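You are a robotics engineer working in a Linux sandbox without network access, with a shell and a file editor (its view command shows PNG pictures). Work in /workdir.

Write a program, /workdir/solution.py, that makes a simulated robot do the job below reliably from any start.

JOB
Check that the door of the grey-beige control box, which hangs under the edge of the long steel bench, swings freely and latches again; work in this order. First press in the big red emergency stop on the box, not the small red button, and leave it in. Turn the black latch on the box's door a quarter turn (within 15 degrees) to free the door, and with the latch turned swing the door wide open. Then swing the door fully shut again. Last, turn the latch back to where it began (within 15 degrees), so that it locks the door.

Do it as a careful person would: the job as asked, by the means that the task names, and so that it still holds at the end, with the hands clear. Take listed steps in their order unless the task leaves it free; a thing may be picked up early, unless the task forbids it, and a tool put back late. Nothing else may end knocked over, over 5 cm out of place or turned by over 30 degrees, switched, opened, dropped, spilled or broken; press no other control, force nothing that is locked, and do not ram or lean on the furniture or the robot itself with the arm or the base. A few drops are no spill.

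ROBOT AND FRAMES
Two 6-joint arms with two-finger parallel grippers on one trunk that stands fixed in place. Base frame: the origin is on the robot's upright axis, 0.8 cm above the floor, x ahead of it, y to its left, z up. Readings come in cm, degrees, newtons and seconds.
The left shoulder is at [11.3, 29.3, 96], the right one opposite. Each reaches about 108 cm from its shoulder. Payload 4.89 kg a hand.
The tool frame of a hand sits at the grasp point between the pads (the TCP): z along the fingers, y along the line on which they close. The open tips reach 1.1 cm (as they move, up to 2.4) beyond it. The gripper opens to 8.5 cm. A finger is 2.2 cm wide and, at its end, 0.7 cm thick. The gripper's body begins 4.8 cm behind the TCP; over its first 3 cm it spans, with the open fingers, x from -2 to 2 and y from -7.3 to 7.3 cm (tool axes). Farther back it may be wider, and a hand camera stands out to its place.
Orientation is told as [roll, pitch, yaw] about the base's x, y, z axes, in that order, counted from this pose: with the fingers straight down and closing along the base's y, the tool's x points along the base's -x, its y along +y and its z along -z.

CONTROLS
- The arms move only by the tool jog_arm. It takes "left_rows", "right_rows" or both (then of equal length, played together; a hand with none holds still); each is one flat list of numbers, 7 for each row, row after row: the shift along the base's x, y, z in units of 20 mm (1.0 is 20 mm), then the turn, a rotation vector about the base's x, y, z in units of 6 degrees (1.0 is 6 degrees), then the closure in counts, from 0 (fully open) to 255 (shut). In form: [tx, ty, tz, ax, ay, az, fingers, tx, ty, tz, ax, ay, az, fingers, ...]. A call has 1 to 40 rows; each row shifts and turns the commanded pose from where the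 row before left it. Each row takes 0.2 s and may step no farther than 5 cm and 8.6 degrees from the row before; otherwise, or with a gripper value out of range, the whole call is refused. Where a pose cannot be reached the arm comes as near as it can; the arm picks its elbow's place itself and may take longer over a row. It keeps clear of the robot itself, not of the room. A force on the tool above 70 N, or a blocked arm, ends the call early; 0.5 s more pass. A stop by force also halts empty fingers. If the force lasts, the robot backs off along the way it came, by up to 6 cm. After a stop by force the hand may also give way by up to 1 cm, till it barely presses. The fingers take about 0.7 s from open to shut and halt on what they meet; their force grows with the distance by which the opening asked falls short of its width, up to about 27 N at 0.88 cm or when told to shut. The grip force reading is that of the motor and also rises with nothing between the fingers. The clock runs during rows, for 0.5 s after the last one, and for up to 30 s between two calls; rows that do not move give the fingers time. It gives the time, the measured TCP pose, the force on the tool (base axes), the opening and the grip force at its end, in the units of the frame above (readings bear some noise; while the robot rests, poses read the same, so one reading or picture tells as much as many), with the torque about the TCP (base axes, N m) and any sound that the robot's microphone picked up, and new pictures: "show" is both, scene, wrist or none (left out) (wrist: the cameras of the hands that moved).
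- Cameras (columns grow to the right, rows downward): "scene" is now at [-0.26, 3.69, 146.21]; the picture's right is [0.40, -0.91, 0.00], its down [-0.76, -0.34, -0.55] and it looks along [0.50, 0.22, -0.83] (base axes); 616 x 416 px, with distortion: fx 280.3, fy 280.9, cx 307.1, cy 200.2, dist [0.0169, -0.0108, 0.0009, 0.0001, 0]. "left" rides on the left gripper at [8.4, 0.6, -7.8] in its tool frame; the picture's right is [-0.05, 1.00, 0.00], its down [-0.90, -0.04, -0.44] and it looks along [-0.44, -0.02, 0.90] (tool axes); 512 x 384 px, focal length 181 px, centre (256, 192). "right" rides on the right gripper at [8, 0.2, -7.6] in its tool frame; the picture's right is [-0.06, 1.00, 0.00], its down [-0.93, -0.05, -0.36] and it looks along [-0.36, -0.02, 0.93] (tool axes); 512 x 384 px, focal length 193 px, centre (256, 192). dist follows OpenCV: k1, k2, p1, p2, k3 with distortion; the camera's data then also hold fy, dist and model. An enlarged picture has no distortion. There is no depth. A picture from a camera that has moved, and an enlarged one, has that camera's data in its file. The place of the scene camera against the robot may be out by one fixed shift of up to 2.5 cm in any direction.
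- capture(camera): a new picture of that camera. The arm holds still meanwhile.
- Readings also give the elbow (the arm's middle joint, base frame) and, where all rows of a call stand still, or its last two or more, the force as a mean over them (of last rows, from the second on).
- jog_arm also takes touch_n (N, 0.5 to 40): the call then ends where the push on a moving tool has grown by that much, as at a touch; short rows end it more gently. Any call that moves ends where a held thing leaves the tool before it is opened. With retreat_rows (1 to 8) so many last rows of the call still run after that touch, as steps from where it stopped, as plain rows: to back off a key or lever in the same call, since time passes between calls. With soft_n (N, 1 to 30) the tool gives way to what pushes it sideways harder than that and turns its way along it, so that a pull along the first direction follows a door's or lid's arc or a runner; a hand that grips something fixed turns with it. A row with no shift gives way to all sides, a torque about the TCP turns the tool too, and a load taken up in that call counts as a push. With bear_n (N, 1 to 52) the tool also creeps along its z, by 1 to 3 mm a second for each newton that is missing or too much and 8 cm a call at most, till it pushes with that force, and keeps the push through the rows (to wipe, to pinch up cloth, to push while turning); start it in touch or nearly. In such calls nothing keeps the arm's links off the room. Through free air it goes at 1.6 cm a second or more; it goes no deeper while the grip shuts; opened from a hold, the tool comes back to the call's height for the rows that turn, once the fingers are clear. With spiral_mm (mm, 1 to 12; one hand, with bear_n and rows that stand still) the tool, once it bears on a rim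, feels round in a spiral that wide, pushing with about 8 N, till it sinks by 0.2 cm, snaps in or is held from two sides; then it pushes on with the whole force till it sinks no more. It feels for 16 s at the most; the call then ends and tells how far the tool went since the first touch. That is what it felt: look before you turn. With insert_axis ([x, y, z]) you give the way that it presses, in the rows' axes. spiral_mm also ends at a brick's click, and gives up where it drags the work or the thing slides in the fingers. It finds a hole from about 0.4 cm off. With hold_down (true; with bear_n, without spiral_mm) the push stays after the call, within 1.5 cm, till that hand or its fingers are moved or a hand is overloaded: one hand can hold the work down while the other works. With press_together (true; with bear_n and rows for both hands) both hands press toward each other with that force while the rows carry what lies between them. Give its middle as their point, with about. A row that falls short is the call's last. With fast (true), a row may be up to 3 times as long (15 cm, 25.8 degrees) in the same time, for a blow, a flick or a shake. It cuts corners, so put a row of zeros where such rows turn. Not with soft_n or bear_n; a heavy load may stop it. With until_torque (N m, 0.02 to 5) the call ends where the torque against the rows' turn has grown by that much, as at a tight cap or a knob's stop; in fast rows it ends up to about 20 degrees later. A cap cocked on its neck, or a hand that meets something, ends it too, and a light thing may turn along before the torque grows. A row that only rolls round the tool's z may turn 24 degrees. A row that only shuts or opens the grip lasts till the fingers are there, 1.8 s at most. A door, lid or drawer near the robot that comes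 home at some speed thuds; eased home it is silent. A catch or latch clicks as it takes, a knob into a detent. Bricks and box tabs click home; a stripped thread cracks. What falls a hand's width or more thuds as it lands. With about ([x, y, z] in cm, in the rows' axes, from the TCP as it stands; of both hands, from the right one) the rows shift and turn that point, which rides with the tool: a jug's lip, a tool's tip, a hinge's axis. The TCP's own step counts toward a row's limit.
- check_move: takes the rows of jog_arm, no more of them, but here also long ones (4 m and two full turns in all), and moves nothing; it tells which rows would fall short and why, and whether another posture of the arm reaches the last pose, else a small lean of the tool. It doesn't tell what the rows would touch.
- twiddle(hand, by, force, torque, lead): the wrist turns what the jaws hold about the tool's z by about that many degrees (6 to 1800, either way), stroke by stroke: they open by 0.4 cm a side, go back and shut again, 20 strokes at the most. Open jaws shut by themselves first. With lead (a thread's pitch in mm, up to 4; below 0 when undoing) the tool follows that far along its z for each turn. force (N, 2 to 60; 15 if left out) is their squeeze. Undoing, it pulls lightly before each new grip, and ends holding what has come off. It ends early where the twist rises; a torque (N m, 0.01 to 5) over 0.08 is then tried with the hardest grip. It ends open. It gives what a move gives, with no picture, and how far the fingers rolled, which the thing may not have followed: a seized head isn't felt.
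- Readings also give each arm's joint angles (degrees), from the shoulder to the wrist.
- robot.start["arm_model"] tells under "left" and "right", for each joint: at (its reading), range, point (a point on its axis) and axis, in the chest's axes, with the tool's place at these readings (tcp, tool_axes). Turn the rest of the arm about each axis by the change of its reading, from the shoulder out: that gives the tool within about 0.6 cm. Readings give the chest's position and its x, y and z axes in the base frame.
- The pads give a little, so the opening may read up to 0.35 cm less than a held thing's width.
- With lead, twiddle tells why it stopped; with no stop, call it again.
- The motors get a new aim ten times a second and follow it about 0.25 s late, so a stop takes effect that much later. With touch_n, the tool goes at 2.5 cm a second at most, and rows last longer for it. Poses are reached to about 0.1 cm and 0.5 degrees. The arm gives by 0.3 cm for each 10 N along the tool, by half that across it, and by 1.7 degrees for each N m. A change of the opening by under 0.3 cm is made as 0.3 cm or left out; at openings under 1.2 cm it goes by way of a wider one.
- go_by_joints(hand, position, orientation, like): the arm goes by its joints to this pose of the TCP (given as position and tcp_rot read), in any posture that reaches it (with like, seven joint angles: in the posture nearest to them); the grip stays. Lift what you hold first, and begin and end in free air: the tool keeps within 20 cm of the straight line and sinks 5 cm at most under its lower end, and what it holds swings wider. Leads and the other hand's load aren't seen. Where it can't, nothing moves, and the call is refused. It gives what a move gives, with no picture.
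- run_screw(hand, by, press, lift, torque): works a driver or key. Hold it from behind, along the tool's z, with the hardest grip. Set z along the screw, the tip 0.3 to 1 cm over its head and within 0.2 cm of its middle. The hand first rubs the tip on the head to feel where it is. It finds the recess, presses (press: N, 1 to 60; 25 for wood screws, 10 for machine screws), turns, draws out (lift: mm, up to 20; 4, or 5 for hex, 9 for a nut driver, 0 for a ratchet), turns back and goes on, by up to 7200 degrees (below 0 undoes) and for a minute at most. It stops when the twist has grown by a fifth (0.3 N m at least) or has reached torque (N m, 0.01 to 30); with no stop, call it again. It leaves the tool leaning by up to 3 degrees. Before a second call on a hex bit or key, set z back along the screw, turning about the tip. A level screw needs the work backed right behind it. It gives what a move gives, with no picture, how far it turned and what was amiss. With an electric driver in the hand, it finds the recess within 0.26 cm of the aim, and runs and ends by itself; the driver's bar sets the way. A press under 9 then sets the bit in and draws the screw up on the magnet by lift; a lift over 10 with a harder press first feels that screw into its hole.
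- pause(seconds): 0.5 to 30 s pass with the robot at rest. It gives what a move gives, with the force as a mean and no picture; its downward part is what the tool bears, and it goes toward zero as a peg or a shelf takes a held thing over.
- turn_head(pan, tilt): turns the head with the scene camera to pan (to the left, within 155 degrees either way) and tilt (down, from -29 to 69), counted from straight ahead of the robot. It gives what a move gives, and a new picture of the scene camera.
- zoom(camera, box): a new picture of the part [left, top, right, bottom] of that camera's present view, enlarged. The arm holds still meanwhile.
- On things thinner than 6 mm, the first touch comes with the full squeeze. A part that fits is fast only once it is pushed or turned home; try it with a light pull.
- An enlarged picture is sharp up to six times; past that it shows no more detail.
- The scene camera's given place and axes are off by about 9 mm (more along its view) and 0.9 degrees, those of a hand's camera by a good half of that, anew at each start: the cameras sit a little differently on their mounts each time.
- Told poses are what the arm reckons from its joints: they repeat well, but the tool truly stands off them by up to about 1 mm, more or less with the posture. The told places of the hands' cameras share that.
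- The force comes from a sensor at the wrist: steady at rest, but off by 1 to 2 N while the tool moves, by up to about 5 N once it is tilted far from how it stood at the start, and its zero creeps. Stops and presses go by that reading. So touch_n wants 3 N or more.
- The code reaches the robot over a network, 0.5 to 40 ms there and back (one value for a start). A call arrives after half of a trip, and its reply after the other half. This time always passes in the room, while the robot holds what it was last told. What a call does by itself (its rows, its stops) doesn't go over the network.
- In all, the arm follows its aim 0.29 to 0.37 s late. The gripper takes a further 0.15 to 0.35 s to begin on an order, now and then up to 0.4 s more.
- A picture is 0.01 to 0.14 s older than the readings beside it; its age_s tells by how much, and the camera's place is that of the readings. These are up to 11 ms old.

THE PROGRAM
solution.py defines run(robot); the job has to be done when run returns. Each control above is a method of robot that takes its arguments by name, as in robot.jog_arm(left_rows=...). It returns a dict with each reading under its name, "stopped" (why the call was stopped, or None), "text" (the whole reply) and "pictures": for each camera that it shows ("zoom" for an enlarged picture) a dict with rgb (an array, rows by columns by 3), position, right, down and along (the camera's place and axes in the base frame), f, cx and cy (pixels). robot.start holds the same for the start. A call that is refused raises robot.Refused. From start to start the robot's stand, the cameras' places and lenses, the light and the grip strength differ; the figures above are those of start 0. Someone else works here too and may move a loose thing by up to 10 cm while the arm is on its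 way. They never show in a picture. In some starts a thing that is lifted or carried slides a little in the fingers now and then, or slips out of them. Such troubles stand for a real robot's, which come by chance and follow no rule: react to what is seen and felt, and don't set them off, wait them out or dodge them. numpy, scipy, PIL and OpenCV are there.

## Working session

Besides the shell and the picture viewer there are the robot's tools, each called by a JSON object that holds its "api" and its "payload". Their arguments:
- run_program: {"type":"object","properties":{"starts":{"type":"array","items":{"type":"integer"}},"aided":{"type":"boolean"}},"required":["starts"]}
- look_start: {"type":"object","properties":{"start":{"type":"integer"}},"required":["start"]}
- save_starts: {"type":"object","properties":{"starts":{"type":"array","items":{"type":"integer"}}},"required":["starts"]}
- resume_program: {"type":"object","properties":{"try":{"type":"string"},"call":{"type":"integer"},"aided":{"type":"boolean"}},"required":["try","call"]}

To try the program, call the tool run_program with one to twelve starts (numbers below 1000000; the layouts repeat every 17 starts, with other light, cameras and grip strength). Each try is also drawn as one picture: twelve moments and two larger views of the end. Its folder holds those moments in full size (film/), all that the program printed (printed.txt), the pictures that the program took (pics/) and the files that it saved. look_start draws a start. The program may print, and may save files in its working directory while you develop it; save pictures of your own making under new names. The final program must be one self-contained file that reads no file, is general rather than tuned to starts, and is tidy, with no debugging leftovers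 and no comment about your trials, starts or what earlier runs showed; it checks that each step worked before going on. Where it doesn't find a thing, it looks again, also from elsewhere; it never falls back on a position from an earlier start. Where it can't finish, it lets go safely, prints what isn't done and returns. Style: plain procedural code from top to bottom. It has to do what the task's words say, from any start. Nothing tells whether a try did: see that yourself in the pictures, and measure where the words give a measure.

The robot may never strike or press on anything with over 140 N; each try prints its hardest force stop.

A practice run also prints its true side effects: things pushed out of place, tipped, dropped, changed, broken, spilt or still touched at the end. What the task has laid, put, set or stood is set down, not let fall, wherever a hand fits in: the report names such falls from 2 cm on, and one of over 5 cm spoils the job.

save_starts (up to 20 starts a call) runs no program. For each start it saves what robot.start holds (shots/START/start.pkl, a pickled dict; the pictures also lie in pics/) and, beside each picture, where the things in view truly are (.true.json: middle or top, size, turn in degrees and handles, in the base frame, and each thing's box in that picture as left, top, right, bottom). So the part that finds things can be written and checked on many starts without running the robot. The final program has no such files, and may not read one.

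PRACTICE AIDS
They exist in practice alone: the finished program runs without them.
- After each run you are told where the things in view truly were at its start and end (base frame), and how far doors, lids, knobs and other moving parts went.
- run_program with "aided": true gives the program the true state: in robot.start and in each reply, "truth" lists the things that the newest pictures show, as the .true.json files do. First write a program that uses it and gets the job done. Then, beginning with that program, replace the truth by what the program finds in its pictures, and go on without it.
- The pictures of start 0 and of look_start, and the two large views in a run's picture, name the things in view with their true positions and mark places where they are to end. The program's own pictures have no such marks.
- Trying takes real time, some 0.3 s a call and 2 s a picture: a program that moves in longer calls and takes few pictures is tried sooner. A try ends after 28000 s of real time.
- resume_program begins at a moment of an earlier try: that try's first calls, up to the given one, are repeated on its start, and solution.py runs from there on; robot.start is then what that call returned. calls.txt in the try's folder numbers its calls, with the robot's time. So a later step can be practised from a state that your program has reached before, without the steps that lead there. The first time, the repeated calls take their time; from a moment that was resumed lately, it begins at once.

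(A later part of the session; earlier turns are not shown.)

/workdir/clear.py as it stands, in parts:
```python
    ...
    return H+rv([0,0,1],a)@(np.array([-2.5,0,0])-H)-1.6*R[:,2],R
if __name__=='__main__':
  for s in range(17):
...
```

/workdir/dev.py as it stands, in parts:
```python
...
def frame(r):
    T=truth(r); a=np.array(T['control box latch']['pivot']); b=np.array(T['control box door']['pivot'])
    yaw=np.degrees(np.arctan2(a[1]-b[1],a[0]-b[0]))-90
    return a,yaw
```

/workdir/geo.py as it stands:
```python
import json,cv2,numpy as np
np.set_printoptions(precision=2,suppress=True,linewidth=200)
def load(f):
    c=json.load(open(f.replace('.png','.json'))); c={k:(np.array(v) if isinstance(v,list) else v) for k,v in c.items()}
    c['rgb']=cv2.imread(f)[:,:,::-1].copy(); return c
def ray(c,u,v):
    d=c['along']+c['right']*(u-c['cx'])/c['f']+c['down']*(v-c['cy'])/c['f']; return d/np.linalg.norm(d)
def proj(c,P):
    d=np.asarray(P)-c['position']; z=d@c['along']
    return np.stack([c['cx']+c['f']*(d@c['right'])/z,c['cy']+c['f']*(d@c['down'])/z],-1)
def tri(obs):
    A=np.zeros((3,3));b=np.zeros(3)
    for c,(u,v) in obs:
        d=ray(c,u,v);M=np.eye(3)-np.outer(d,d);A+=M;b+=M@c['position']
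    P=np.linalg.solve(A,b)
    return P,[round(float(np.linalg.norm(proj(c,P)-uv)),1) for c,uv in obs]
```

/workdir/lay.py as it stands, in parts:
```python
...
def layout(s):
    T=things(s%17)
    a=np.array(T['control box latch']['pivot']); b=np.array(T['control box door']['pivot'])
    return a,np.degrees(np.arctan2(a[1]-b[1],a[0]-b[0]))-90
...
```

View /workdir/v/a.png

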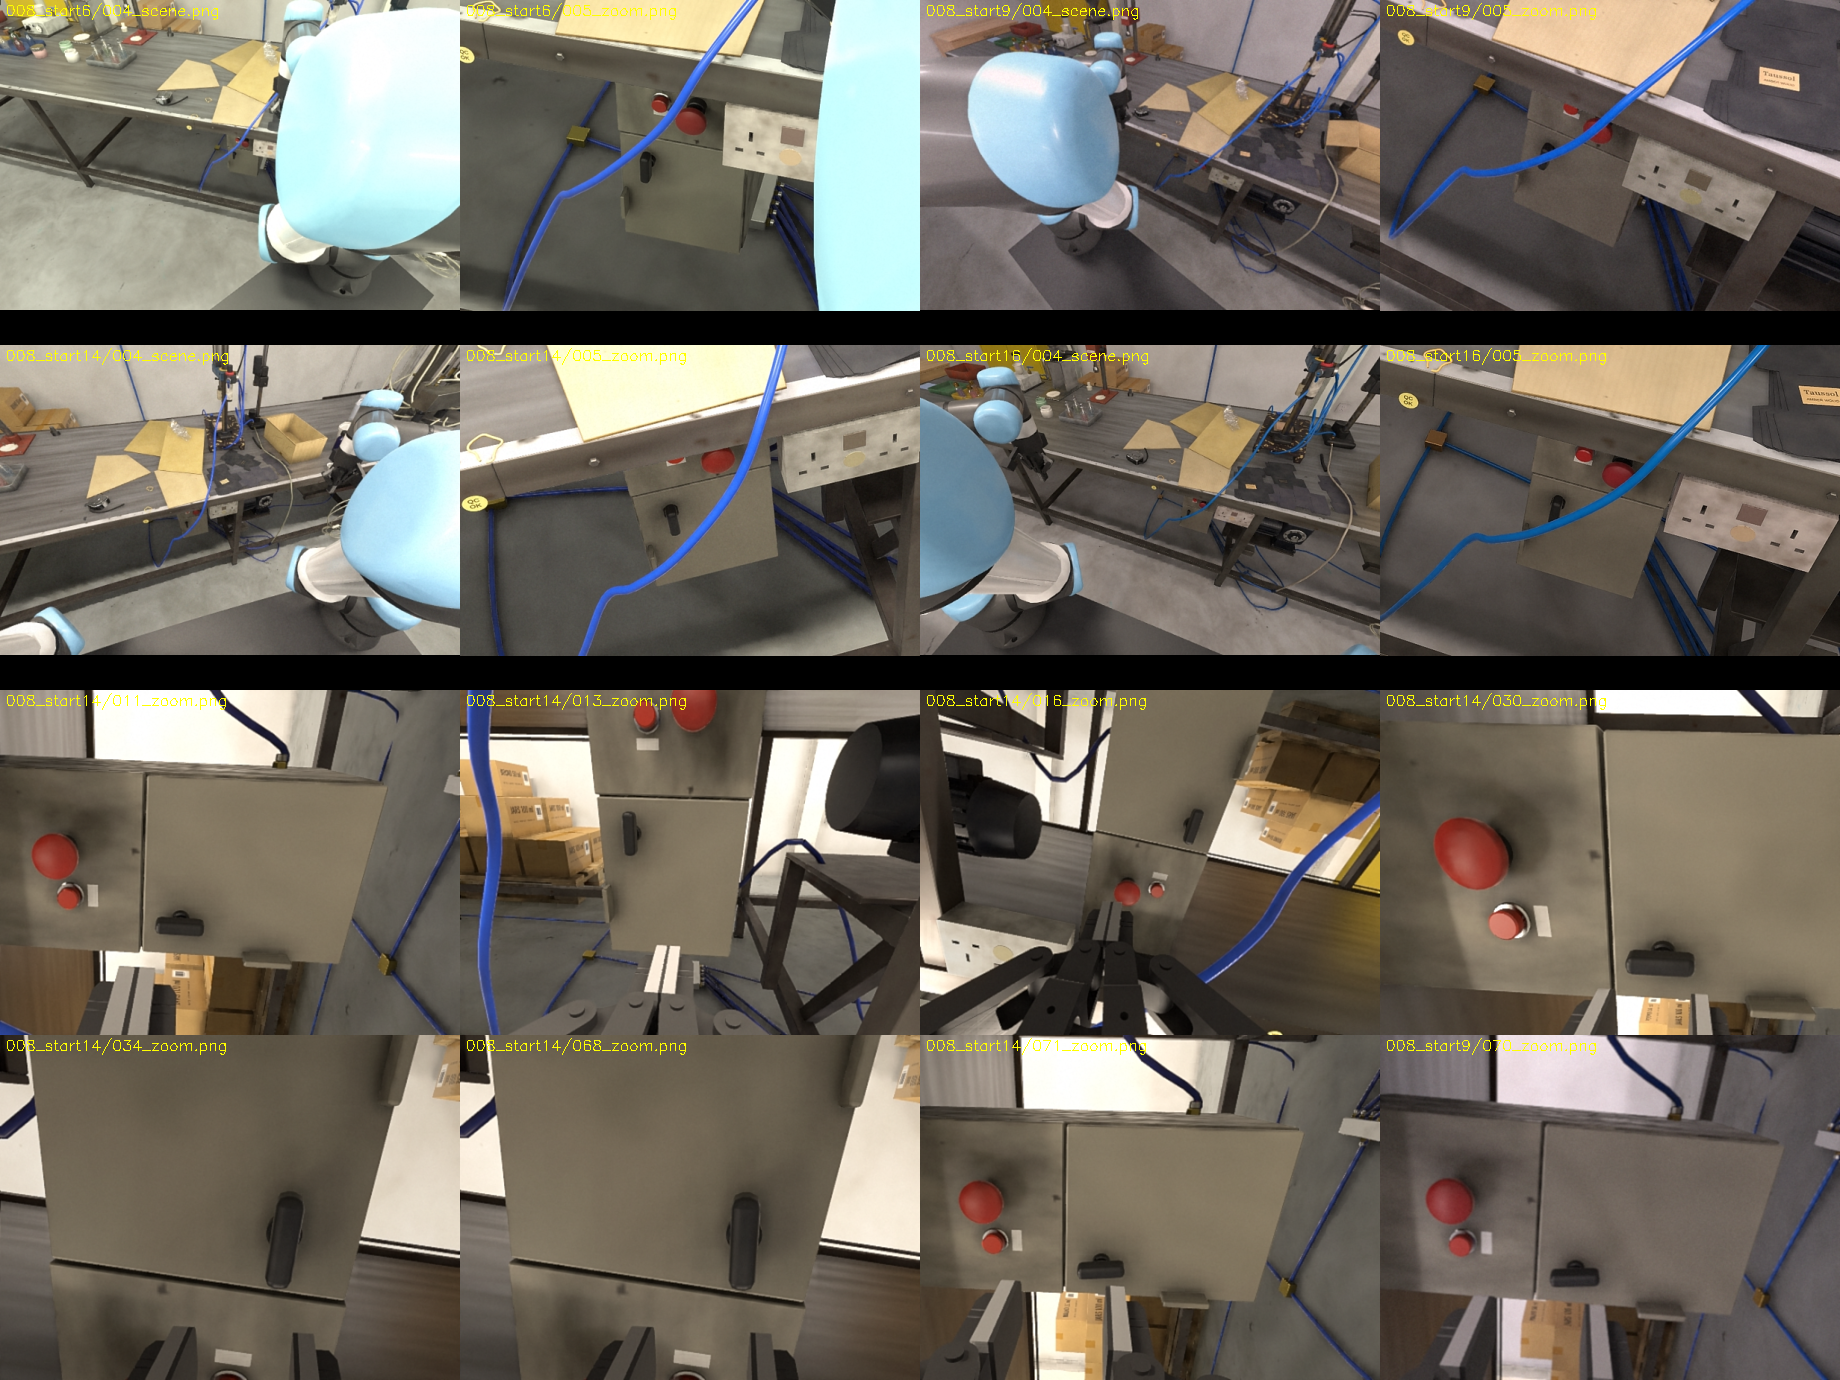

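```bash
cd /workdir; cat > part_vision.py <<'EOF'
"""Press the control box's emergency stop, unlatch its door, swing it open and shut, and latch it again.

Lengths are in cm, angles in degrees. The box frame has its origin where the latch's axis meets the
shut door, x into the box, y to the left and z up.
"""
import cv2
import numpy as np
from scipy.spatial.transform import Rotation

X, Y, Z = np.eye(3)

# What is known of the box is one vector: its place, heading and relative size, how far its three moving
# parts have gone, and the mounting error (shift, turn) of the camera that measures it.
ORIGIN, YAW, SCALE, TRAVEL, LATCH, DOOR, SHIFT, TWIST = slice(0, 3), 3, 4, 5, 6, 7, slice(8, 11), slice(11, 14)

# The build of the box, in its own frame.
HINGE = np.array([0.0, -12.7, 0.0])
STOP_MIDDLE = np.array([-3.2, -6.3, 10.75])
STOP_FACE = np.array([-4.1, -6.3, 10.75])
BUTTON_FOOT = np.array([0.0, -1.8, 10.5])
BAR_MIDDLE = np.array([-2.0, 0.0, 0.0])
BAR_HALF = np.array([0.8, 0.65, 2.2])
DOOR_FACE = np.array([[0, -12.6, -16.4], [0, 3.9, -16.4], [0, 3.9, 3.5], [0, -12.6, 3.5]])


class Unfinished(Exception):
    """A step could not be done."""


# ---------------------------------------------------------------- geometry

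def turn(axis, degrees):
    return Rotation.from_rotvec(np.radians(degrees) * axis).as_matrix()


def to_base(box, points):
    return box[ORIGIN] + np.asarray(points, float) @ turn(Z, box[YAW]).T


def swung(points, angle):
    """Where points that ride on the door lie once it is open by this angle."""
    return HINGE + (points - HINGE) @ turn(Z, angle).T


def ring(middle, radius):
    angles = np.linspace(0, 2 * np.pi, 24, endpoint=False)
    return middle + radius * (np.outer(np.cos(angles), Y) + np.outer(np.sin(angles), Z))


STOP_HEAD = np.vstack([ring(STOP_MIDDLE + 0.9 * np.sin(a) * X, 2.0 * np.cos(a)) for a in np.linspace(-1.2, 1.2, 9)])
BUTTON_CAP = np.vstack([ring(BUTTON_FOOT - out * X, 1.0) for out in (0.4, 1.4)])
LATCH_STEM = np.vstack([ring(-out * X, 1.05) for out in (0.0, 0.6)])
LATCH_BAR = np.array([BAR_MIDDLE + (2 * np.array(corner) - 1) * (BAR_HALF - 0.25 * (1 - axis))
                      for corner in np.ndindex(2, 2, 2) for axis in (X, Y, Z)])


def box_parts(box):
    """The visible parts, each as the corners of a convex body in the base frame."""
    parts = {"stop": STOP_HEAD + box[TRAVEL] * X,
             "button": BUTTON_CAP,
             "bar": swung(LATCH_BAR @ turn(-X, box[LATCH]).T, box[DOOR]),
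             "stem": swung(LATCH_STEM, box[DOOR]),
             "door": swung(DOOR_FACE, box[DOOR])}
    return {name: to_base(box, box[SCALE] * points) for name, points in parts.items()}


# ---------------------------------------------------------------- pictures

def camera_axes(pic):
    return np.column_stack([pic["right"], pic["down"], pic["along"]])


def project(pic, points, box=None):
    """Pixels of base-frame points; with a box, its camera correction is applied."""
    seen = (points - pic["position"]) @ camera_axes(pic)
    if box is not None:
        seen = (seen - box[SHIFT]) @ turn(box[TWIST], 1)
    return np.array([pic["cx"], pic["cy"]]) - 0.5 + pic["f"] * seen[:, :2] / np.maximum(seen[:, 2:], 0.5)


def rays(pic, pixels):
    flat = (np.atleast_2d(pixels) + 0.5 - [pic["cx"], pic["cy"]]) / pic["f"]
    lines = np.column_stack([flat, np.ones(len(flat))]) @ camera_axes(pic).T
    return lines / np.linalg.norm(lines, axis=1, keepdims=True)


def with_edges(pic):
    """The picture with gradient maps of its redness and of its darkness."""
    rgb = cv2.GaussianBlur(pic["rgb"].astype(np.float32), (0, 0), 1.3) + 8
    red = np.clip((rgb[..., 0] - rgb[..., 1:].max(axis=2)) / rgb[..., 0], 0.15, 0.6)
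    dark = -np.log(rgb.mean(axis=2))
    return {**pic, "red": np.dstack(np.gradient(red)[::-1]), "dark": np.dstack(np.gradient(dark)[::-1])}


def red_spots(pic):
    """Pixels of the small red patches in a picture, the lowest-lying directions first."""
    rgb = cv2.GaussianBlur(pic["rgb"].astype(np.float32), (0, 0), 0.7) + 8
    red = np.log(rgb[..., 0] / rgb[..., 1])
    red -= np.median(red) + 0.5 * np.maximum(np.log(rgb[..., 1] / rgb[..., 2]), 0)
    _, _, stats, middles = cv2.connectedComponentsWithStats((red > 0.25).astype(np.uint8))
    spots = []
    for i in np.argsort(-stats[:, cv2.CC_STAT_AREA]):
        if 2 <= stats[i, cv2.CC_STAT_AREA] <= 1500 and all(np.linalg.norm(middles[i] - s) > 9 for s in spots):
            spots.append(middles[i])
    return sorted(spots, key=lambda spot: rays(pic, spot)[0, 2])


def outlines(view, box):
    """Samples along each part's outline: (name, blend of the part's corners, pixels, outward normals)."""
    corners = {name: project(view, points, box).astype(np.float32) for name, points in box_parts(box).items()}
    stem = cv2.convexHull(corners["stem"])
    found = []
    for name, count in (("stop", 32), ("button", 16), ("bar", 40), ("door", 80)):
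        hull = cv2.convexHull(corners[name], returnPoints=False).ravel()
        after = np.roll(hull, -1)
        sides = corners[name][after] - corners[name][hull]
        lengths = np.linalg.norm(sides, axis=1) + 1e-6
        ends = np.cumsum(lengths)
        along = (np.arange(count) + 0.5) / count * ends[-1]
        side = np.searchsorted(ends, along)
        rest = (ends[side] - along) / lengths[side]
        blend = np.zeros((count, len(corners[name])))
        blend[np.arange(count), hull[side]] += rest
        blend[np.arange(count), after[side]] += 1 - rest
        pixels = blend @ corners[name]
        normals = sides[side, ::-1] * [1, -1] / lengths[side, None]
        keep = [name != "bar" or cv2.pointPolygonTest(stem, tuple(pixel), False) < 0 for pixel in pixels]
        found.append((name, blend[keep], pixels[keep], normals[keep]))
    return found


def edge_strength(view, name, pixels, normals):
    """How strongly an edge of this part's kind runs through pixels [sample, trial], across each normal."""
    field = view["red" if name in ("stop", "button") else "dark"]
    slope = cv2.remap(field, pixels.astype(np.float32), None, cv2.INTER_LINEAR)
    across = -np.einsum("stk,sk->st", slope, normals)
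    lengthwise = np.einsum("stk,sk->st", slope, normals[:, ::-1] * [1, -1])
    return (np.abs(across) if name == "door" else across) - np.abs(lengthwise)


def likeness(view, box, shifts=np.zeros((1, 2))):
    """How well the box's outlines lie on edges (about 0 to 1), for each shift in pixels."""
    strength = np.vstack([edge_strength(view, name, pixels[:, None] + shifts, normals)
                          for name, _, pixels, normals in outlines(view, box) if len(pixels)])
    return np.mean(strength / (np.abs(strength) + 0.015), axis=0)


def bench_heading(view, sight):
    """The heading square to the picture's prevailing level lines, on the side that the sight line runs to."""
    size = np.linalg.norm(view["dark"], axis=2)
    rows, columns = np.nonzero(size > 0.03)
    pixels = np.column_stack([columns, rows])
    tangents = view["dark"][rows, columns, ::-1] * [1, -1] / size[rows, columns, None]
    planes = np.cross(rays(view, pixels), rays(view, pixels + tangents))
    bearing = np.degrees(np.arctan2(sight[1], sight[0]))
    offsets = (np.degrees(np.arctan2(planes[:, 1], planes[:, 0])) - bearing + 90) % 180 - 90
    votes, bins = np.histogram(offsets, np.arange(-70, 70.1, 0.5), weights=np.minimum(size[rows, columns], 0.15))
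    return bearing + bins[np.argmax(np.convolve(votes, np.hanning(9), "same"))] + 0.25


def search(view, box, sight, distances, spread):
    """Try the box with its stop at these distances along a sight line and up to spread cm beside it."""
    best = (-1.0, box)
    for distance in distances:
        trial = box.copy()
        trial[ORIGIN] += view["position"] + distance * sight - to_base(box, STOP_MIDDLE)
        pixel = project(view, to_base(trial, [STOP_MIDDLE]))[0]
        steps = np.linspace(-1, 1, 49) * spread * view["f"] / distance
        shifts = np.stack(np.meshgrid(steps, steps), axis=-1).reshape(-1, 2)
        scores = likeness(view, trial, shifts)
        if scores.max() > best[0]:
            line = rays(view, pixel + shifts[scores.argmax()])[0]
            trial[ORIGIN] += distance * (line * (sight @ view["along"]) / (line @ view["along"]) - sight)
            best = (scores.max(), trial)
    return best


def match_edges(view, box, reach):
    """Pair outline samples with the edges up to reach cm beside them."""
    cm_per_pixel = abs((box[ORIGIN] - view["position"]) @ view["along"]) / view["f"]
    offsets = np.linspace(-1, 1, 41) * max(reach / cm_per_pixel, 2.5)
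    nearness = np.exp(-np.linspace(-1.5, 1.5, 41) ** 2)[1:-1]
    matches = []
    for name, blend, pixels, normals in outlines(view, box):
        if name in view.get("ignore", ()) or not len(pixels):
            continue
        strength = edge_strength(view, name, pixels[:, None] + offsets[:, None] * normals[:, None], normals)
        inner = strength[:, 1:-1]
        peaks = (inner > 0.012) & (inner >= strength[:, :-2]) & (inner >= strength[:, 2:])
        pick = np.argmax(peaks * np.minimum(inner, 0.06) * nearness, axis=1)
        targets = pixels + offsets[pick + 1, None] * normals
        keep = peaks.any(axis=1) & np.all((targets > 3) & (targets < np.array(view["rgb"].shape[1::-1]) - 4), axis=1)
        matches.append((name, blend[keep], targets[keep], normals[keep] * cm_per_pixel))
    return matches


def misfits(views, matches, box):
    parts = box_parts(box)
    return np.concatenate([np.sum((blend @ project(view, parts[name], box) - targets) * normals, axis=1)
                           for view, found in zip(views, matches) for name, blend, targets, normals in found])


def refine(views, box, loose):
    """Fit the box's outlines to the views. loose lists (entry of the box, how far it may plausibly be off)."""
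    leeway = np.zeros(len(box))
    for entry, amount in loose:
        leeway[entry] = amount
    axes = np.diag(leeway)[leeway > 0]
    prior, box = box.copy(), box.copy()
    for reach in (1.0, 0.7, 0.5, 0.35, 0.25, 0.2, 0.15, 0.15):
        matches = [match_edges(view, box, reach) for view in views]
        errors = misfits(views, matches, box)
        slopes = np.column_stack([(misfits(views, matches, box + 0.01 * axis) - errors) / 0.01 for axis in axes])
        gone = (box - prior)[leeway > 0] / leeway[leeway > 0]
        step = np.zeros(len(axes))
        for _ in range(4):
            weighted = slopes.T / (1 + ((errors + slopes @ step) / (0.35 * reach)) ** 2) / 0.15 ** 2
            step = -np.linalg.solve(weighted @ slopes + np.eye(len(axes)), weighted @ errors + gone)
        box += step @ axes
    return box
EOF
cat > t1.py <<'EOF'
from part_vision import *
import geo,lay,glob,sys,time
np.set_printoptions(precision=2,suppress=True,linewidth=200)
def draw(v,b):
    im=cv2.resize(v['rgb'][:,:,::-1].copy(),None,fx=2,fy=2,interpolation=cv2.INTER_CUBIC)
    for n,_,px,nr in outlines(v,b):
        for p in px: cv2.circle(im,tuple(int(x) for x in np.round(np.clip(p*2+.5,-1e4,1e4))),1,(0,255,0),-1)
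    return im
if __name__=='__main__':
  for d in sys.argv[1:]:
    s=int(d.split('start')[1]); O,yaw=lay.layout(s); B=turn(Z,yaw)
    def rep(n,b): print('  ',n,(b[:3]-O)@B,round(b[3]-yaw,2),b[4:])
    V=[with_edges(geo.load(f)) for f in sorted(glob.glob(d+'/pics/*zoom.png'))]
    sc=geo.load(sorted(glob.glob(d+'/pics/*scene.png'))[-1])
    sp=red_spots(sc); print(s,np.array(sp).round().tolist(),project(sc,O+STOP_MIDDLE[None]@B.T))
    sight=rays(sc,sp[0])[0]
    b=np.zeros(14); b[SCALE]=1; b[YAW]=bench_heading(V[0],sight)
    t=time.time(); q,b=search(V[0],b,sight,np.geomspace(75,170,56),5); rep(f'{q:.2f} {time.time()-t:.1f}s',b)
    l=to_base(b,STOP_MIDDLE)-V[1]['position']; D=np.linalg.norm(l)
    q,b=search(V[1],b,l/D,D+np.arange(-6,6.1,.5),4); rep(f'{q:.2f}',b)
    L=[(ORIGIN,2),(YAW,3),(SCALE,.04),(LATCH,20),(SHIFT,.5),(TWIST,.6),(TRAVEL,1)]
    t=time.time(); b=refine(V[1:4],b,L[:-1]); rep(f'{time.time()-t:.1f}s',b); print('  ',np.array([likeness(v,b)[0] for v in V[1:4]]))
    ims=[draw(v,b) for v in V[1:3]]
    for v in V[1:4]: v['ignore']=('stop',)
    b[TRAVEL]=.5
    b=refine(V[1:6],b,L); rep('near',b); print('  ',np.array([likeness(v,b)[0] for v in V[4:6]]))
    ims+=[draw(v,b) for v in V[4:6]]
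    rep('end',refine(V[6:8],b,[(TRAVEL,1),(LATCH,20),(DOOR,10)]))
    cv2.imwrite('v/a.png',np.vstack([np.hstack(ims[:2]),np.hstack(ims[2:])]))
EOF
python3 t1.py runs/008_start*
```

```text
14 [[262.0, 224.0], [22.0, 132.0], [307.0, 38.0]] [[265.89 228.88]]
   0.59 0.7s [3.14 0.96 0.12] -0.37 [1. 0. 0. 0. 0. 0. 0. 0. 0. 0.]
   0.70 [ 0.93 -0.12  0.81] -0.37 [1. 0. 0. 0. 0. 0. 0. 0. 0. 0.]
   0.1s [-0.46 -0.46  0.46] 0.99 [ 0.95  0.   -1.23  0.    0.35  0.43  0.26  0.11  0.26  0.62]
   [0.79 0.27 0.61]
   near [ 0.36 -0.07  0.21] 1.8 [ 0.97  0.87 -0.2   0.    0.37  0.29  0.18 -0.1   0.51  0.83]
   [0.62 0.24]
   end [ 0.36 -0.07  0.21] 1.8 [ 0.97  0.8   6.38 -0.09  0.37  0.29  0.18 -0.1   0.51  0.83]
16 [[378.0, 213.0], [368.0, 208.0], [246.0, 68.0], [72.0, 66.0], [59.0, 35.0], [233.0, 9.0], [545.0, 26.0], [247.0, 0.0]] [[376.72 217.17]]
   0.55 0.6s [ 0.76 -0.22  0.87] 0.49 [1. 0. 0. 0. 0. 0. 0. 0. 0. 0.]
   0.72 [-0.11 -0.65 -0.2 ] 0.49 [1. 0. 0. 0. 0. 0. 0. 0. 0. 0.]
   0.1s [ 0.37 -0.45 -0.43] 0.77 [ 1.02  0.   -0.23  0.    0.07 -0.19 -0.08 -0.27 -0.02  0.33]
   [0.77 0.24 0.19]
   near [-0.72 -0.72 -0.41] 0.81 [ 0.98  0.88 -0.16  0.    0.19  0.32  0.21  0.16 -0.12  0.19]
   [0.57 0.11]
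   end [-0.72 -0.72 -0.41] 0.81 [ 0.98  0.81  6.81  0.28  0.19  0.32  0.21  0.16 -0.12  0.19]
6 [[328.0, 192.0], [318.0, 187.0], [187.0, 50.0], [28.0, 64.0], [3.0, 23.0]] [[330.23 195.29]]
   0.65 0.6s [-0.59  0.69  1.55] 0.14 [1. 0. 0. 0. 0. 0. 0. 0. 0. 0.]
   0.69 [1.04 0.34 0.54] 0.14 [1. 0. 0. 0. 0. 0. 0. 0. 0. 0.]
   0.1s [ 0.64 -0.04  0.19] 1.37 [ 1.    0.   -0.22  0.   -0.19 -0.09 -0.02  0.06  0.5   0.34]
   [0.73 0.79 0.75]
   near [ 0.41 -0.08  0.14] 1.34 [ 0.99  0.82  0.46  0.   -0.25 -0.2  -0.05 -0.23  0.67  0.21]
   [0.55 0.27]
   end [ 0.41 -0.08  0.14] 1.34 [ 0.99  0.79  6.65  0.18 -0.25 -0.2  -0.05 -0.23  0.67  0.21]
9 [[380.0, 224.0], [370.0, 216.0], [288.0, 78.0], [142.0, 65.0], [546.0, 61.0], [142.0, 39.0], [280.0, 22.0]] [[380.62 225.42]]
   0.48 0.5s [0.47 1.45 0.74] -0.79 [1. 0. 0. 0. 0. 0. 0. 0. 0. 0.]
   0.64 [ 0.69 -0.22 -0.05] -0.79 [1. 0. 0. 0. 0. 0. 0. 0. 0. 0.]
   0.1s [ 0.38 -0.    0.18] 1.34 [ 0.98  0.   -0.49  0.   -0.18  0.2   0.11 -0.33 -0.09  0.83]
   [0.78 0.77 0.72]
   near [ 0.15 -0.05  0.18] 1.7 [ 0.98  0.83 -0.37  0.   -0.09  0.21  0.1  -0.4  -0.23  0.78]
   [0.57 0.3 ]
   end [ 0.15 -0.05  0.18] 1.7 [ 0.98  0.78  6.85  0.39 -0.09  0.21  0.1  -0.4  -0.23  0.78]
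```

View /workdir/v/a.png

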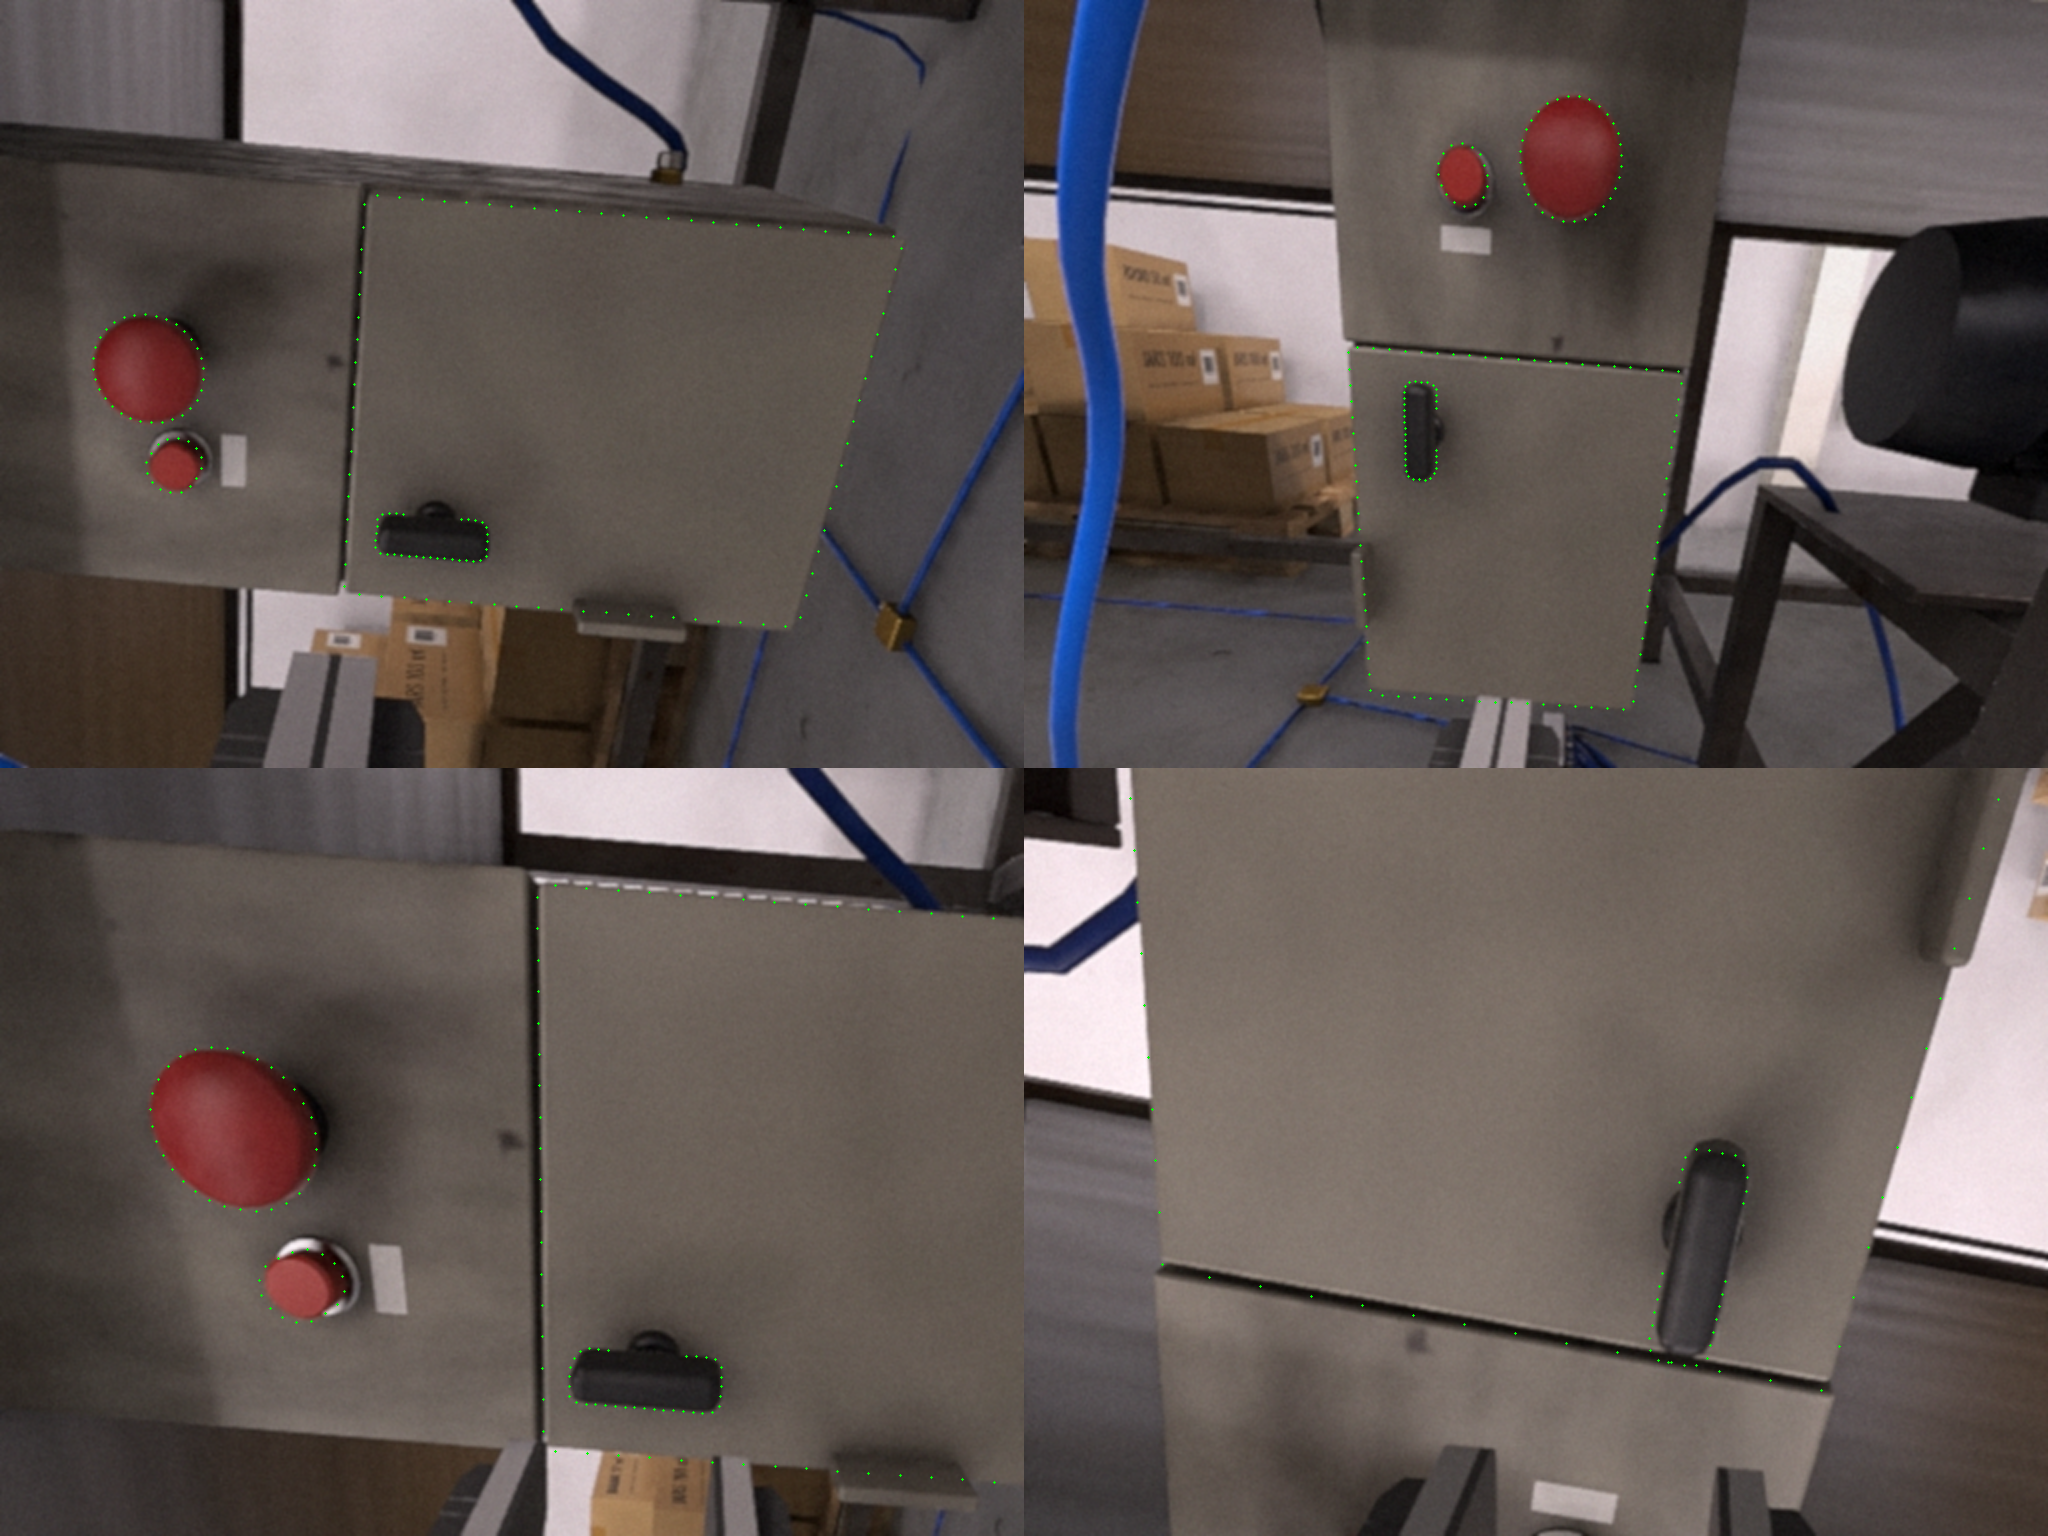

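```bash
cd /workdir; python3 - <<'EOF'
s=open('part_vision.py').read()
i=s.index('def match_edges')
s=s[:i]+'''def match_edges(view, box, reach):
    """Pair outline samples with the edges up to reach cm beside them."""
    cm_per_pixel = abs((box[ORIGIN] - view["position"]) @ view["along"]) / view["f"]
    offsets = np.linspace(-1, 1, 41) * max(reach / cm_per_pixel, 2.5)
    nearness = np.exp(-np.linspace(-1.5, 1.5, 41) ** 2)[1:-1]
    matches = {}
    for name, blend, pixels, normals in outlines(view, box):
        strength = edge_strength(view, name, pixels[:, None] + offsets[:, None] * normals[:, None], normals)
        inner = strength[:, 1:-1]
        peaks = (inner > 0.012) & (inner >= strength[:, :-2]) & (inner >= strength[:, 2:])
        pick = np.argmax(peaks * np.minimum(inner, 0.06) * nearness, axis=1)
        targets = pixels + offsets[pick + 1, None] * normals
        keep = peaks.any(axis=1) & np.all((targets > 3) & (targets < np.array(view["rgb"].shape[1::-1]) - 4), axis=1)
        matches[name] = (blend[keep], targets[keep], normals[keep] * cm_per_pixel)
    return matches


def misfits(views, box):
    parts = box_parts(box)
    return np.concatenate([np.sum((blend @ project(view, parts[name], box) - targets) * normals, axis=1)
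                           for view in views for name, (blend, targets, normals) in view["matches"].items()])


def fit(views, guess, loose, slack=0.06):
    """Fit the box to the views' matched edges. loose lists (entry of the box, how far its guess may be off)."""
    leeway = np.zeros(len(guess))
    for entry, amount in loose:
        leeway[entry] = amount
    axes = np.diag(leeway)[leeway > 0]
    gone = np.zeros(len(axes))
    for tolerance in slack * np.array([30, 8, 3, 1, 1, 1]):
        box = guess + gone @ axes
        errors = misfits(views, box)
        slopes = np.column_stack([(misfits(views, box + 0.01 * axis) - errors) / 0.01 for axis in axes])
        weighted = slopes.T / (1 + (errors / tolerance) ** 2) / 0.1 ** 2
        gone -= np.linalg.solve(weighted @ slopes + np.eye(len(axes)), weighted @ errors + gone)
    return guess + gone @ axes


def recognise(view, guess, spread):
    """Find the box within spread cm of a guess in one view. Gives (likeness, box) and keeps the view's matches."""
    sight = to_base(guess, STOP_MIDDLE) - view["position"]
    distance = np.linalg.norm(sight)
    _, found = search(view, guess, sight / distance, distance + np.arange(-spread, spread + 0.1, 0.5), spread)
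    box = found
    for reach in (0.7, 0.5, 0.3, 0.2, 0.15):
        view["matches"] = match_edges(view, box, reach)
        box = fit([view], found, [(ORIGIN, 2), (YAW, 3), (TWIST, 1), (LATCH, 20), (TRAVEL, 1)], 0.35 * reach)
    return likeness(view, box)[0], box
'''
s=s.replace('''        found.append((name, blend[keep], pixels[keep], normals[keep]))''','''        if any(keep):
            found.append((name, blend[keep], pixels[keep], normals[keep]))''').replace("in outlines(view, box) if len(pixels)])","in outlines(view, box)])")
open('part_vision.py','w').write(s)
EOF
cat > calib.py <<'EOF'
import part_vision as pv
from part_vision import *
import geo,lay,glob,sys
from scipy.optimize import least_squares
np.set_printoptions(precision=2,suppress=True,linewidth=200)
names='sx sy sz sr sd by bz br bo0 bo1 mx hx hy hz ch yr yl zb zt dx'.split()
p0=np.array([-3.2,-6.3,10.75,2,.9,-1.8,10.5,1,.4,1.4,-2,.8,.65,2.2,.25,-12.6,3.9,-16.4,3.5,0])
def setp(p):
    sx,sy,sz,sr,sd,by,bz,br,b0,b1,mx,hx,hy,hz,ch,yr,yl,zb,zt,dx=p
    pv.STOP_HEAD=np.vstack([ring(np.array([sx,sy,sz]) + sd * np.sin(a) * X, sr * np.cos(a)) for a in np.linspace(-1.2, 1.2, 9)])
    pv.BUTTON_CAP=np.vstack([ring(np.array([-o,by,bz]),br) for o in (b0,b1)])
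    pv.LATCH_BAR=np.array([mx*X + (2 * np.array(c) - 1) * (np.array([hx,hy,hz]) - ch * (1 - a)) for c in np.ndindex(2, 2, 2) for a in (X, Y, Z)])
    pv.DOOR_FACE=np.array([[dx,yr,zb],[dx,yl,zb],[dx,yl,zt],[dx,yr,zt]])
D=[]
for d in sys.argv[1:]:
    s=int(d.split('start')[1]); O,yaw=lay.layout(s)
    b=np.zeros(14); b[:3]=O; b[3]=yaw; b[4]=1
    D.append((b,[with_edges(geo.load(f)) for f in sorted(glob.glob(d+'/pics/*zoom.png'))[1:6]]))
x=np.r_[p0,np.zeros(10*len(D))]
for rnd in range(2):
    for b,V in D:
        q=[]
        for i,v in enumerate(V):
            b[TRAVEL]=.9*(i>=3); q.append(recognise(v,b,1.5)[0])
        print(np.array(q))
    def res(x):
        setp(x[:20]); out=[(x[:20]-p0)*.1]
        for k,(b,V) in enumerate(D):
            e=x[20+10*k:30+10*k]; c=b.copy(); c[8:]=e[:6]; c[:4]+=e[6:]
            c[TRAVEL]=0; out.append(misfits(V[:3],c)); c[TRAVEL]=.9; out.append(misfits(V[3:],c)); out.append(e[:6]*.05); out+= [e[6:]*[.3,.3,.3,.08]]*9
        return np.concatenate(out)
    r=least_squares(res,x,loss='soft_l1',f_scale=.04,max_nfev=25); x=r.x; setp(x[:20])
    print(dict(zip(names,x[:20].round(2).tolist())),np.median(abs(r.fun))); print(x[20:].reshape(-1,10))
EOF
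time python3 calib.py runs/008_start*
```

```text
[0.79 0.72 0.71 0.65 0.29]
[0.78 0.79 0.71 0.62 0.35]
[0.75 0.79 0.75 0.58 0.29]
[0.79 0.77 0.78 0.61 0.28]
{'sx': -3.29, 'sy': -6.28, 'sz': 10.73, 'sr': 1.93, 'sd': 1.35, 'by': -1.75, 'bz': 10.45, 'br': 0.95, 'bo0': 0.25, 'bo1': 1.37, 'mx': -1.99, 'hx': 0.89, 'hy': 0.56, 'hz': 2.16, 'ch': 0.27, 'yr': -12.57, 'yl': 3.94, 'zb': -16.0, 'zt': 3.54, 'dx': 0.08} 0.030551976482058263
[[ 0.54  0.67 -0.68 -0.06  0.26  0.24  0.    0.09  0.12  0.29]
 [-0.15  0.71  0.84  0.2  -0.54 -0.18 -0.01 -0.03  0.08  0.16]
 [-0.21 -0.06 -0.51 -0.31  0.7  -0.02 -0.03 -0.03  0.08  0.36]
 [ 0.1   0.48 -0.5  -0.25 -0.52  0.3  -0.01  0.07  0.11  0.44]]
[0.83 0.75 0.71 0.67 0.35]
[0.79 0.8  0.76 0.62 0.35]
[0.8  0.83 0.8  0.64 0.32]
[0.81 0.82 0.79 0.64 0.3 ]
{'sx': -3.31, 'sy': -6.29, 'sz': 10.76, 'sr': 1.92, 'sd': 1.36, 'by': -1.74, 'bz': 10.47, 'br': 0.94, 'bo0': 0.25, 'bo1': 1.42, 'mx': -2.01, 'hx': 0.91, 'hy': 0.55, 'hz': 2.17, 'ch': 0.28, 'yr': -12.6, 'yl': 3.96, 'zb': -15.98, 'zt': 3.56, 'dx': 0.07} 0.029072457893925416
[[ 0.56  0.7  -0.75 -0.05  0.23  0.18 -0.    0.1   0.11  0.14]
 [-0.16  0.72  0.78  0.18 -0.5  -0.24 -0.01 -0.02  0.06  0.07]
 [-0.22  0.01 -0.59 -0.22  0.74 -0.07 -0.02 -0.02  0.06  0.18]
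 [ 0.11  0.5  -0.54 -0.22 -0.54  0.27 -0.01  0.08  0.09  0.28]]
real	0m14.148s
user	0m14.379s
sys	0m1.235s
```

```bash
cd /workdir; python3 - <<'EOF'
s=open('part_vision.py').read()
for a,b in [("[-3.2, -6.3, 10.75]","[-3.3, -6.3, 10.8]"),("[-4.1, -6.3, 10.75]","[-4.1, -6.3, 10.8]"),("[0.0, -1.8, 10.5]","[0.0, -1.7, 10.5]"),("[0.8, 0.65, 2.2]","[0.9, 0.55, 2.2]"),
 ("[[0, -12.6, -16.4], [0, 3.9, -16.4], [0, 3.9, 3.5], [0, -12.6, 3.5]]","[[0.05, -12.55, -15.95], [0.05, 4.0, -15.95], [0.05, 4.0, 3.6], [0.05, -12.55, 3.6]]"),
 ("0.9 * np.sin(a) * X, 2.0 * np.cos(a)","1.35 * np.sin(a) * X, 1.92 * np.cos(a)"),("1.0) for out in (0.4, 1.4)","0.95) for out in (0.25, 1.4)"),("BAR_HALF - 0.25","BAR_HALF - 0.3")]:
    assert a in s,a; s=s.replace(a,b)
open('part_vision.py','w').write(s)
t=open('t1.py').read()
i=t.index("    l=to_base(b,STOP_MIDDLE)")
t=t[:i]+'''    L=[(ORIGIN,3),(YAW,3),(SCALE,.04),(LATCH,20),(SHIFT,.6),(TWIST,.6),(TRAVEL,1)]
    Q=[];t=time.time(); g=b
    for i in (1,2,3):
        q,c=recognise(V[i],b,6 if i==1 else 3); Q.append(q); b=fit(V[1:i+1],g,L[:-1])
    rep(f'{time.time()-t:.1f}s',b)
    ims=[draw(v,b) for v in V[1:3]]
    for v in V[1:4]: del v['matches']['stop']
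    b[TRAVEL]=.5
    for i in (4,5): Q.append(recognise(V[i],b,1)[0])
    b=fit(V[1:6],g,L); rep('near',b)
    ims+=[draw(v,b) for v in V[4:6]]
    for i in (6,7): Q.append(recognise(V[i],b,1)[0])
    print('  end',fit(V[6:8],b,[(TRAVEL,1),(LATCH,20),(DOOR,10)])[5:8],np.array(Q))
    cv2.imwrite('v/a.png',np.vstack([np.hstack(ims[:2]),np.hstack(ims[2:])]))
'''
t=t.replace("; print(s,np.array(sp).round().tolist(),project(sc,O+STOP_MIDDLE[None]@B.T))","; print(s)")
open('t1.py','w').write(t)
EOF
python3 t1.py runs/008_start*
```

```text
14
   0.63 0.9s [2.17 1.03 1.33] -0.37 [1. 0. 0. 0. 0. 0. 0. 0. 0. 0.]
   1.2s [0.9  0.06 0.08] -0.18 [ 1.    0.    0.26  0.    0.62  0.23  0.11 -0.15  0.24  0.2 ]
   near [0.97 0.06 0.07] -0.27 [ 1.    0.93  0.21  0.    0.63  0.24  0.16 -0.11  0.25  0.14]
  end [0.89 6.93 0.07] [0.83 0.74 0.7  0.66 0.34 0.35 0.82]
16
   0.58 0.7s [-1.39 -0.37  3.29] 0.49 [1. 0. 0. 0. 0. 0. 0. 0. 0. 0.]
   0.9s [-0.5  -0.04  0.05] -0.61 [ 1.    0.    0.34  0.   -0.18  0.81  0.23 -0.01 -0.45 -0.26]
   near [-0.44 -0.03  0.04] -0.59 [ 1.    0.97  0.33  0.   -0.18  0.87  0.28  0.12 -0.45 -0.3 ]
  end [0.83 7.09 0.3 ] [0.78 0.8  0.77 0.63 0.35 0.35 0.76]
6
   0.72 0.7s [-1.78  0.37  2.73] 0.14 [1. 0. 0. 0. 0. 0. 0. 0. 0. 0.]
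   1.0s [ 0.47 -0.06  0.07] 0.13 [ 1.    0.    0.22  0.   -0.21 -0.2  -0.16 -0.24  0.63  0.06]
   near [ 0.6  -0.04  0.06] -0.04 [ 1.    0.98  0.12  0.   -0.25 -0.19 -0.11 -0.19  0.7   0.01]
  end [0.9  6.34 0.12] [0.8  0.83 0.78 0.64 0.34 0.32 0.78]
9
   0.48 0.7s [0.44 1.38 0.55] -0.79 [1. 0. 0. 0. 0. 0. 0. 0. 0. 0.]
   0.9s [0.55 0.02 0.07] -0.1 [ 0.99  0.    0.03  0.    0.18  0.21  0.09 -0.27 -0.62  0.27]
   near [0.51 0.04 0.07] -0.01 [ 1.    0.95 -0.08  0.    0.11  0.25 -0.07 -0.28 -0.52  0.29]
  end [0.89 7.03 0.01] [0.81 0.82 0.78 0.64 0.3  0.29 0.82]
```

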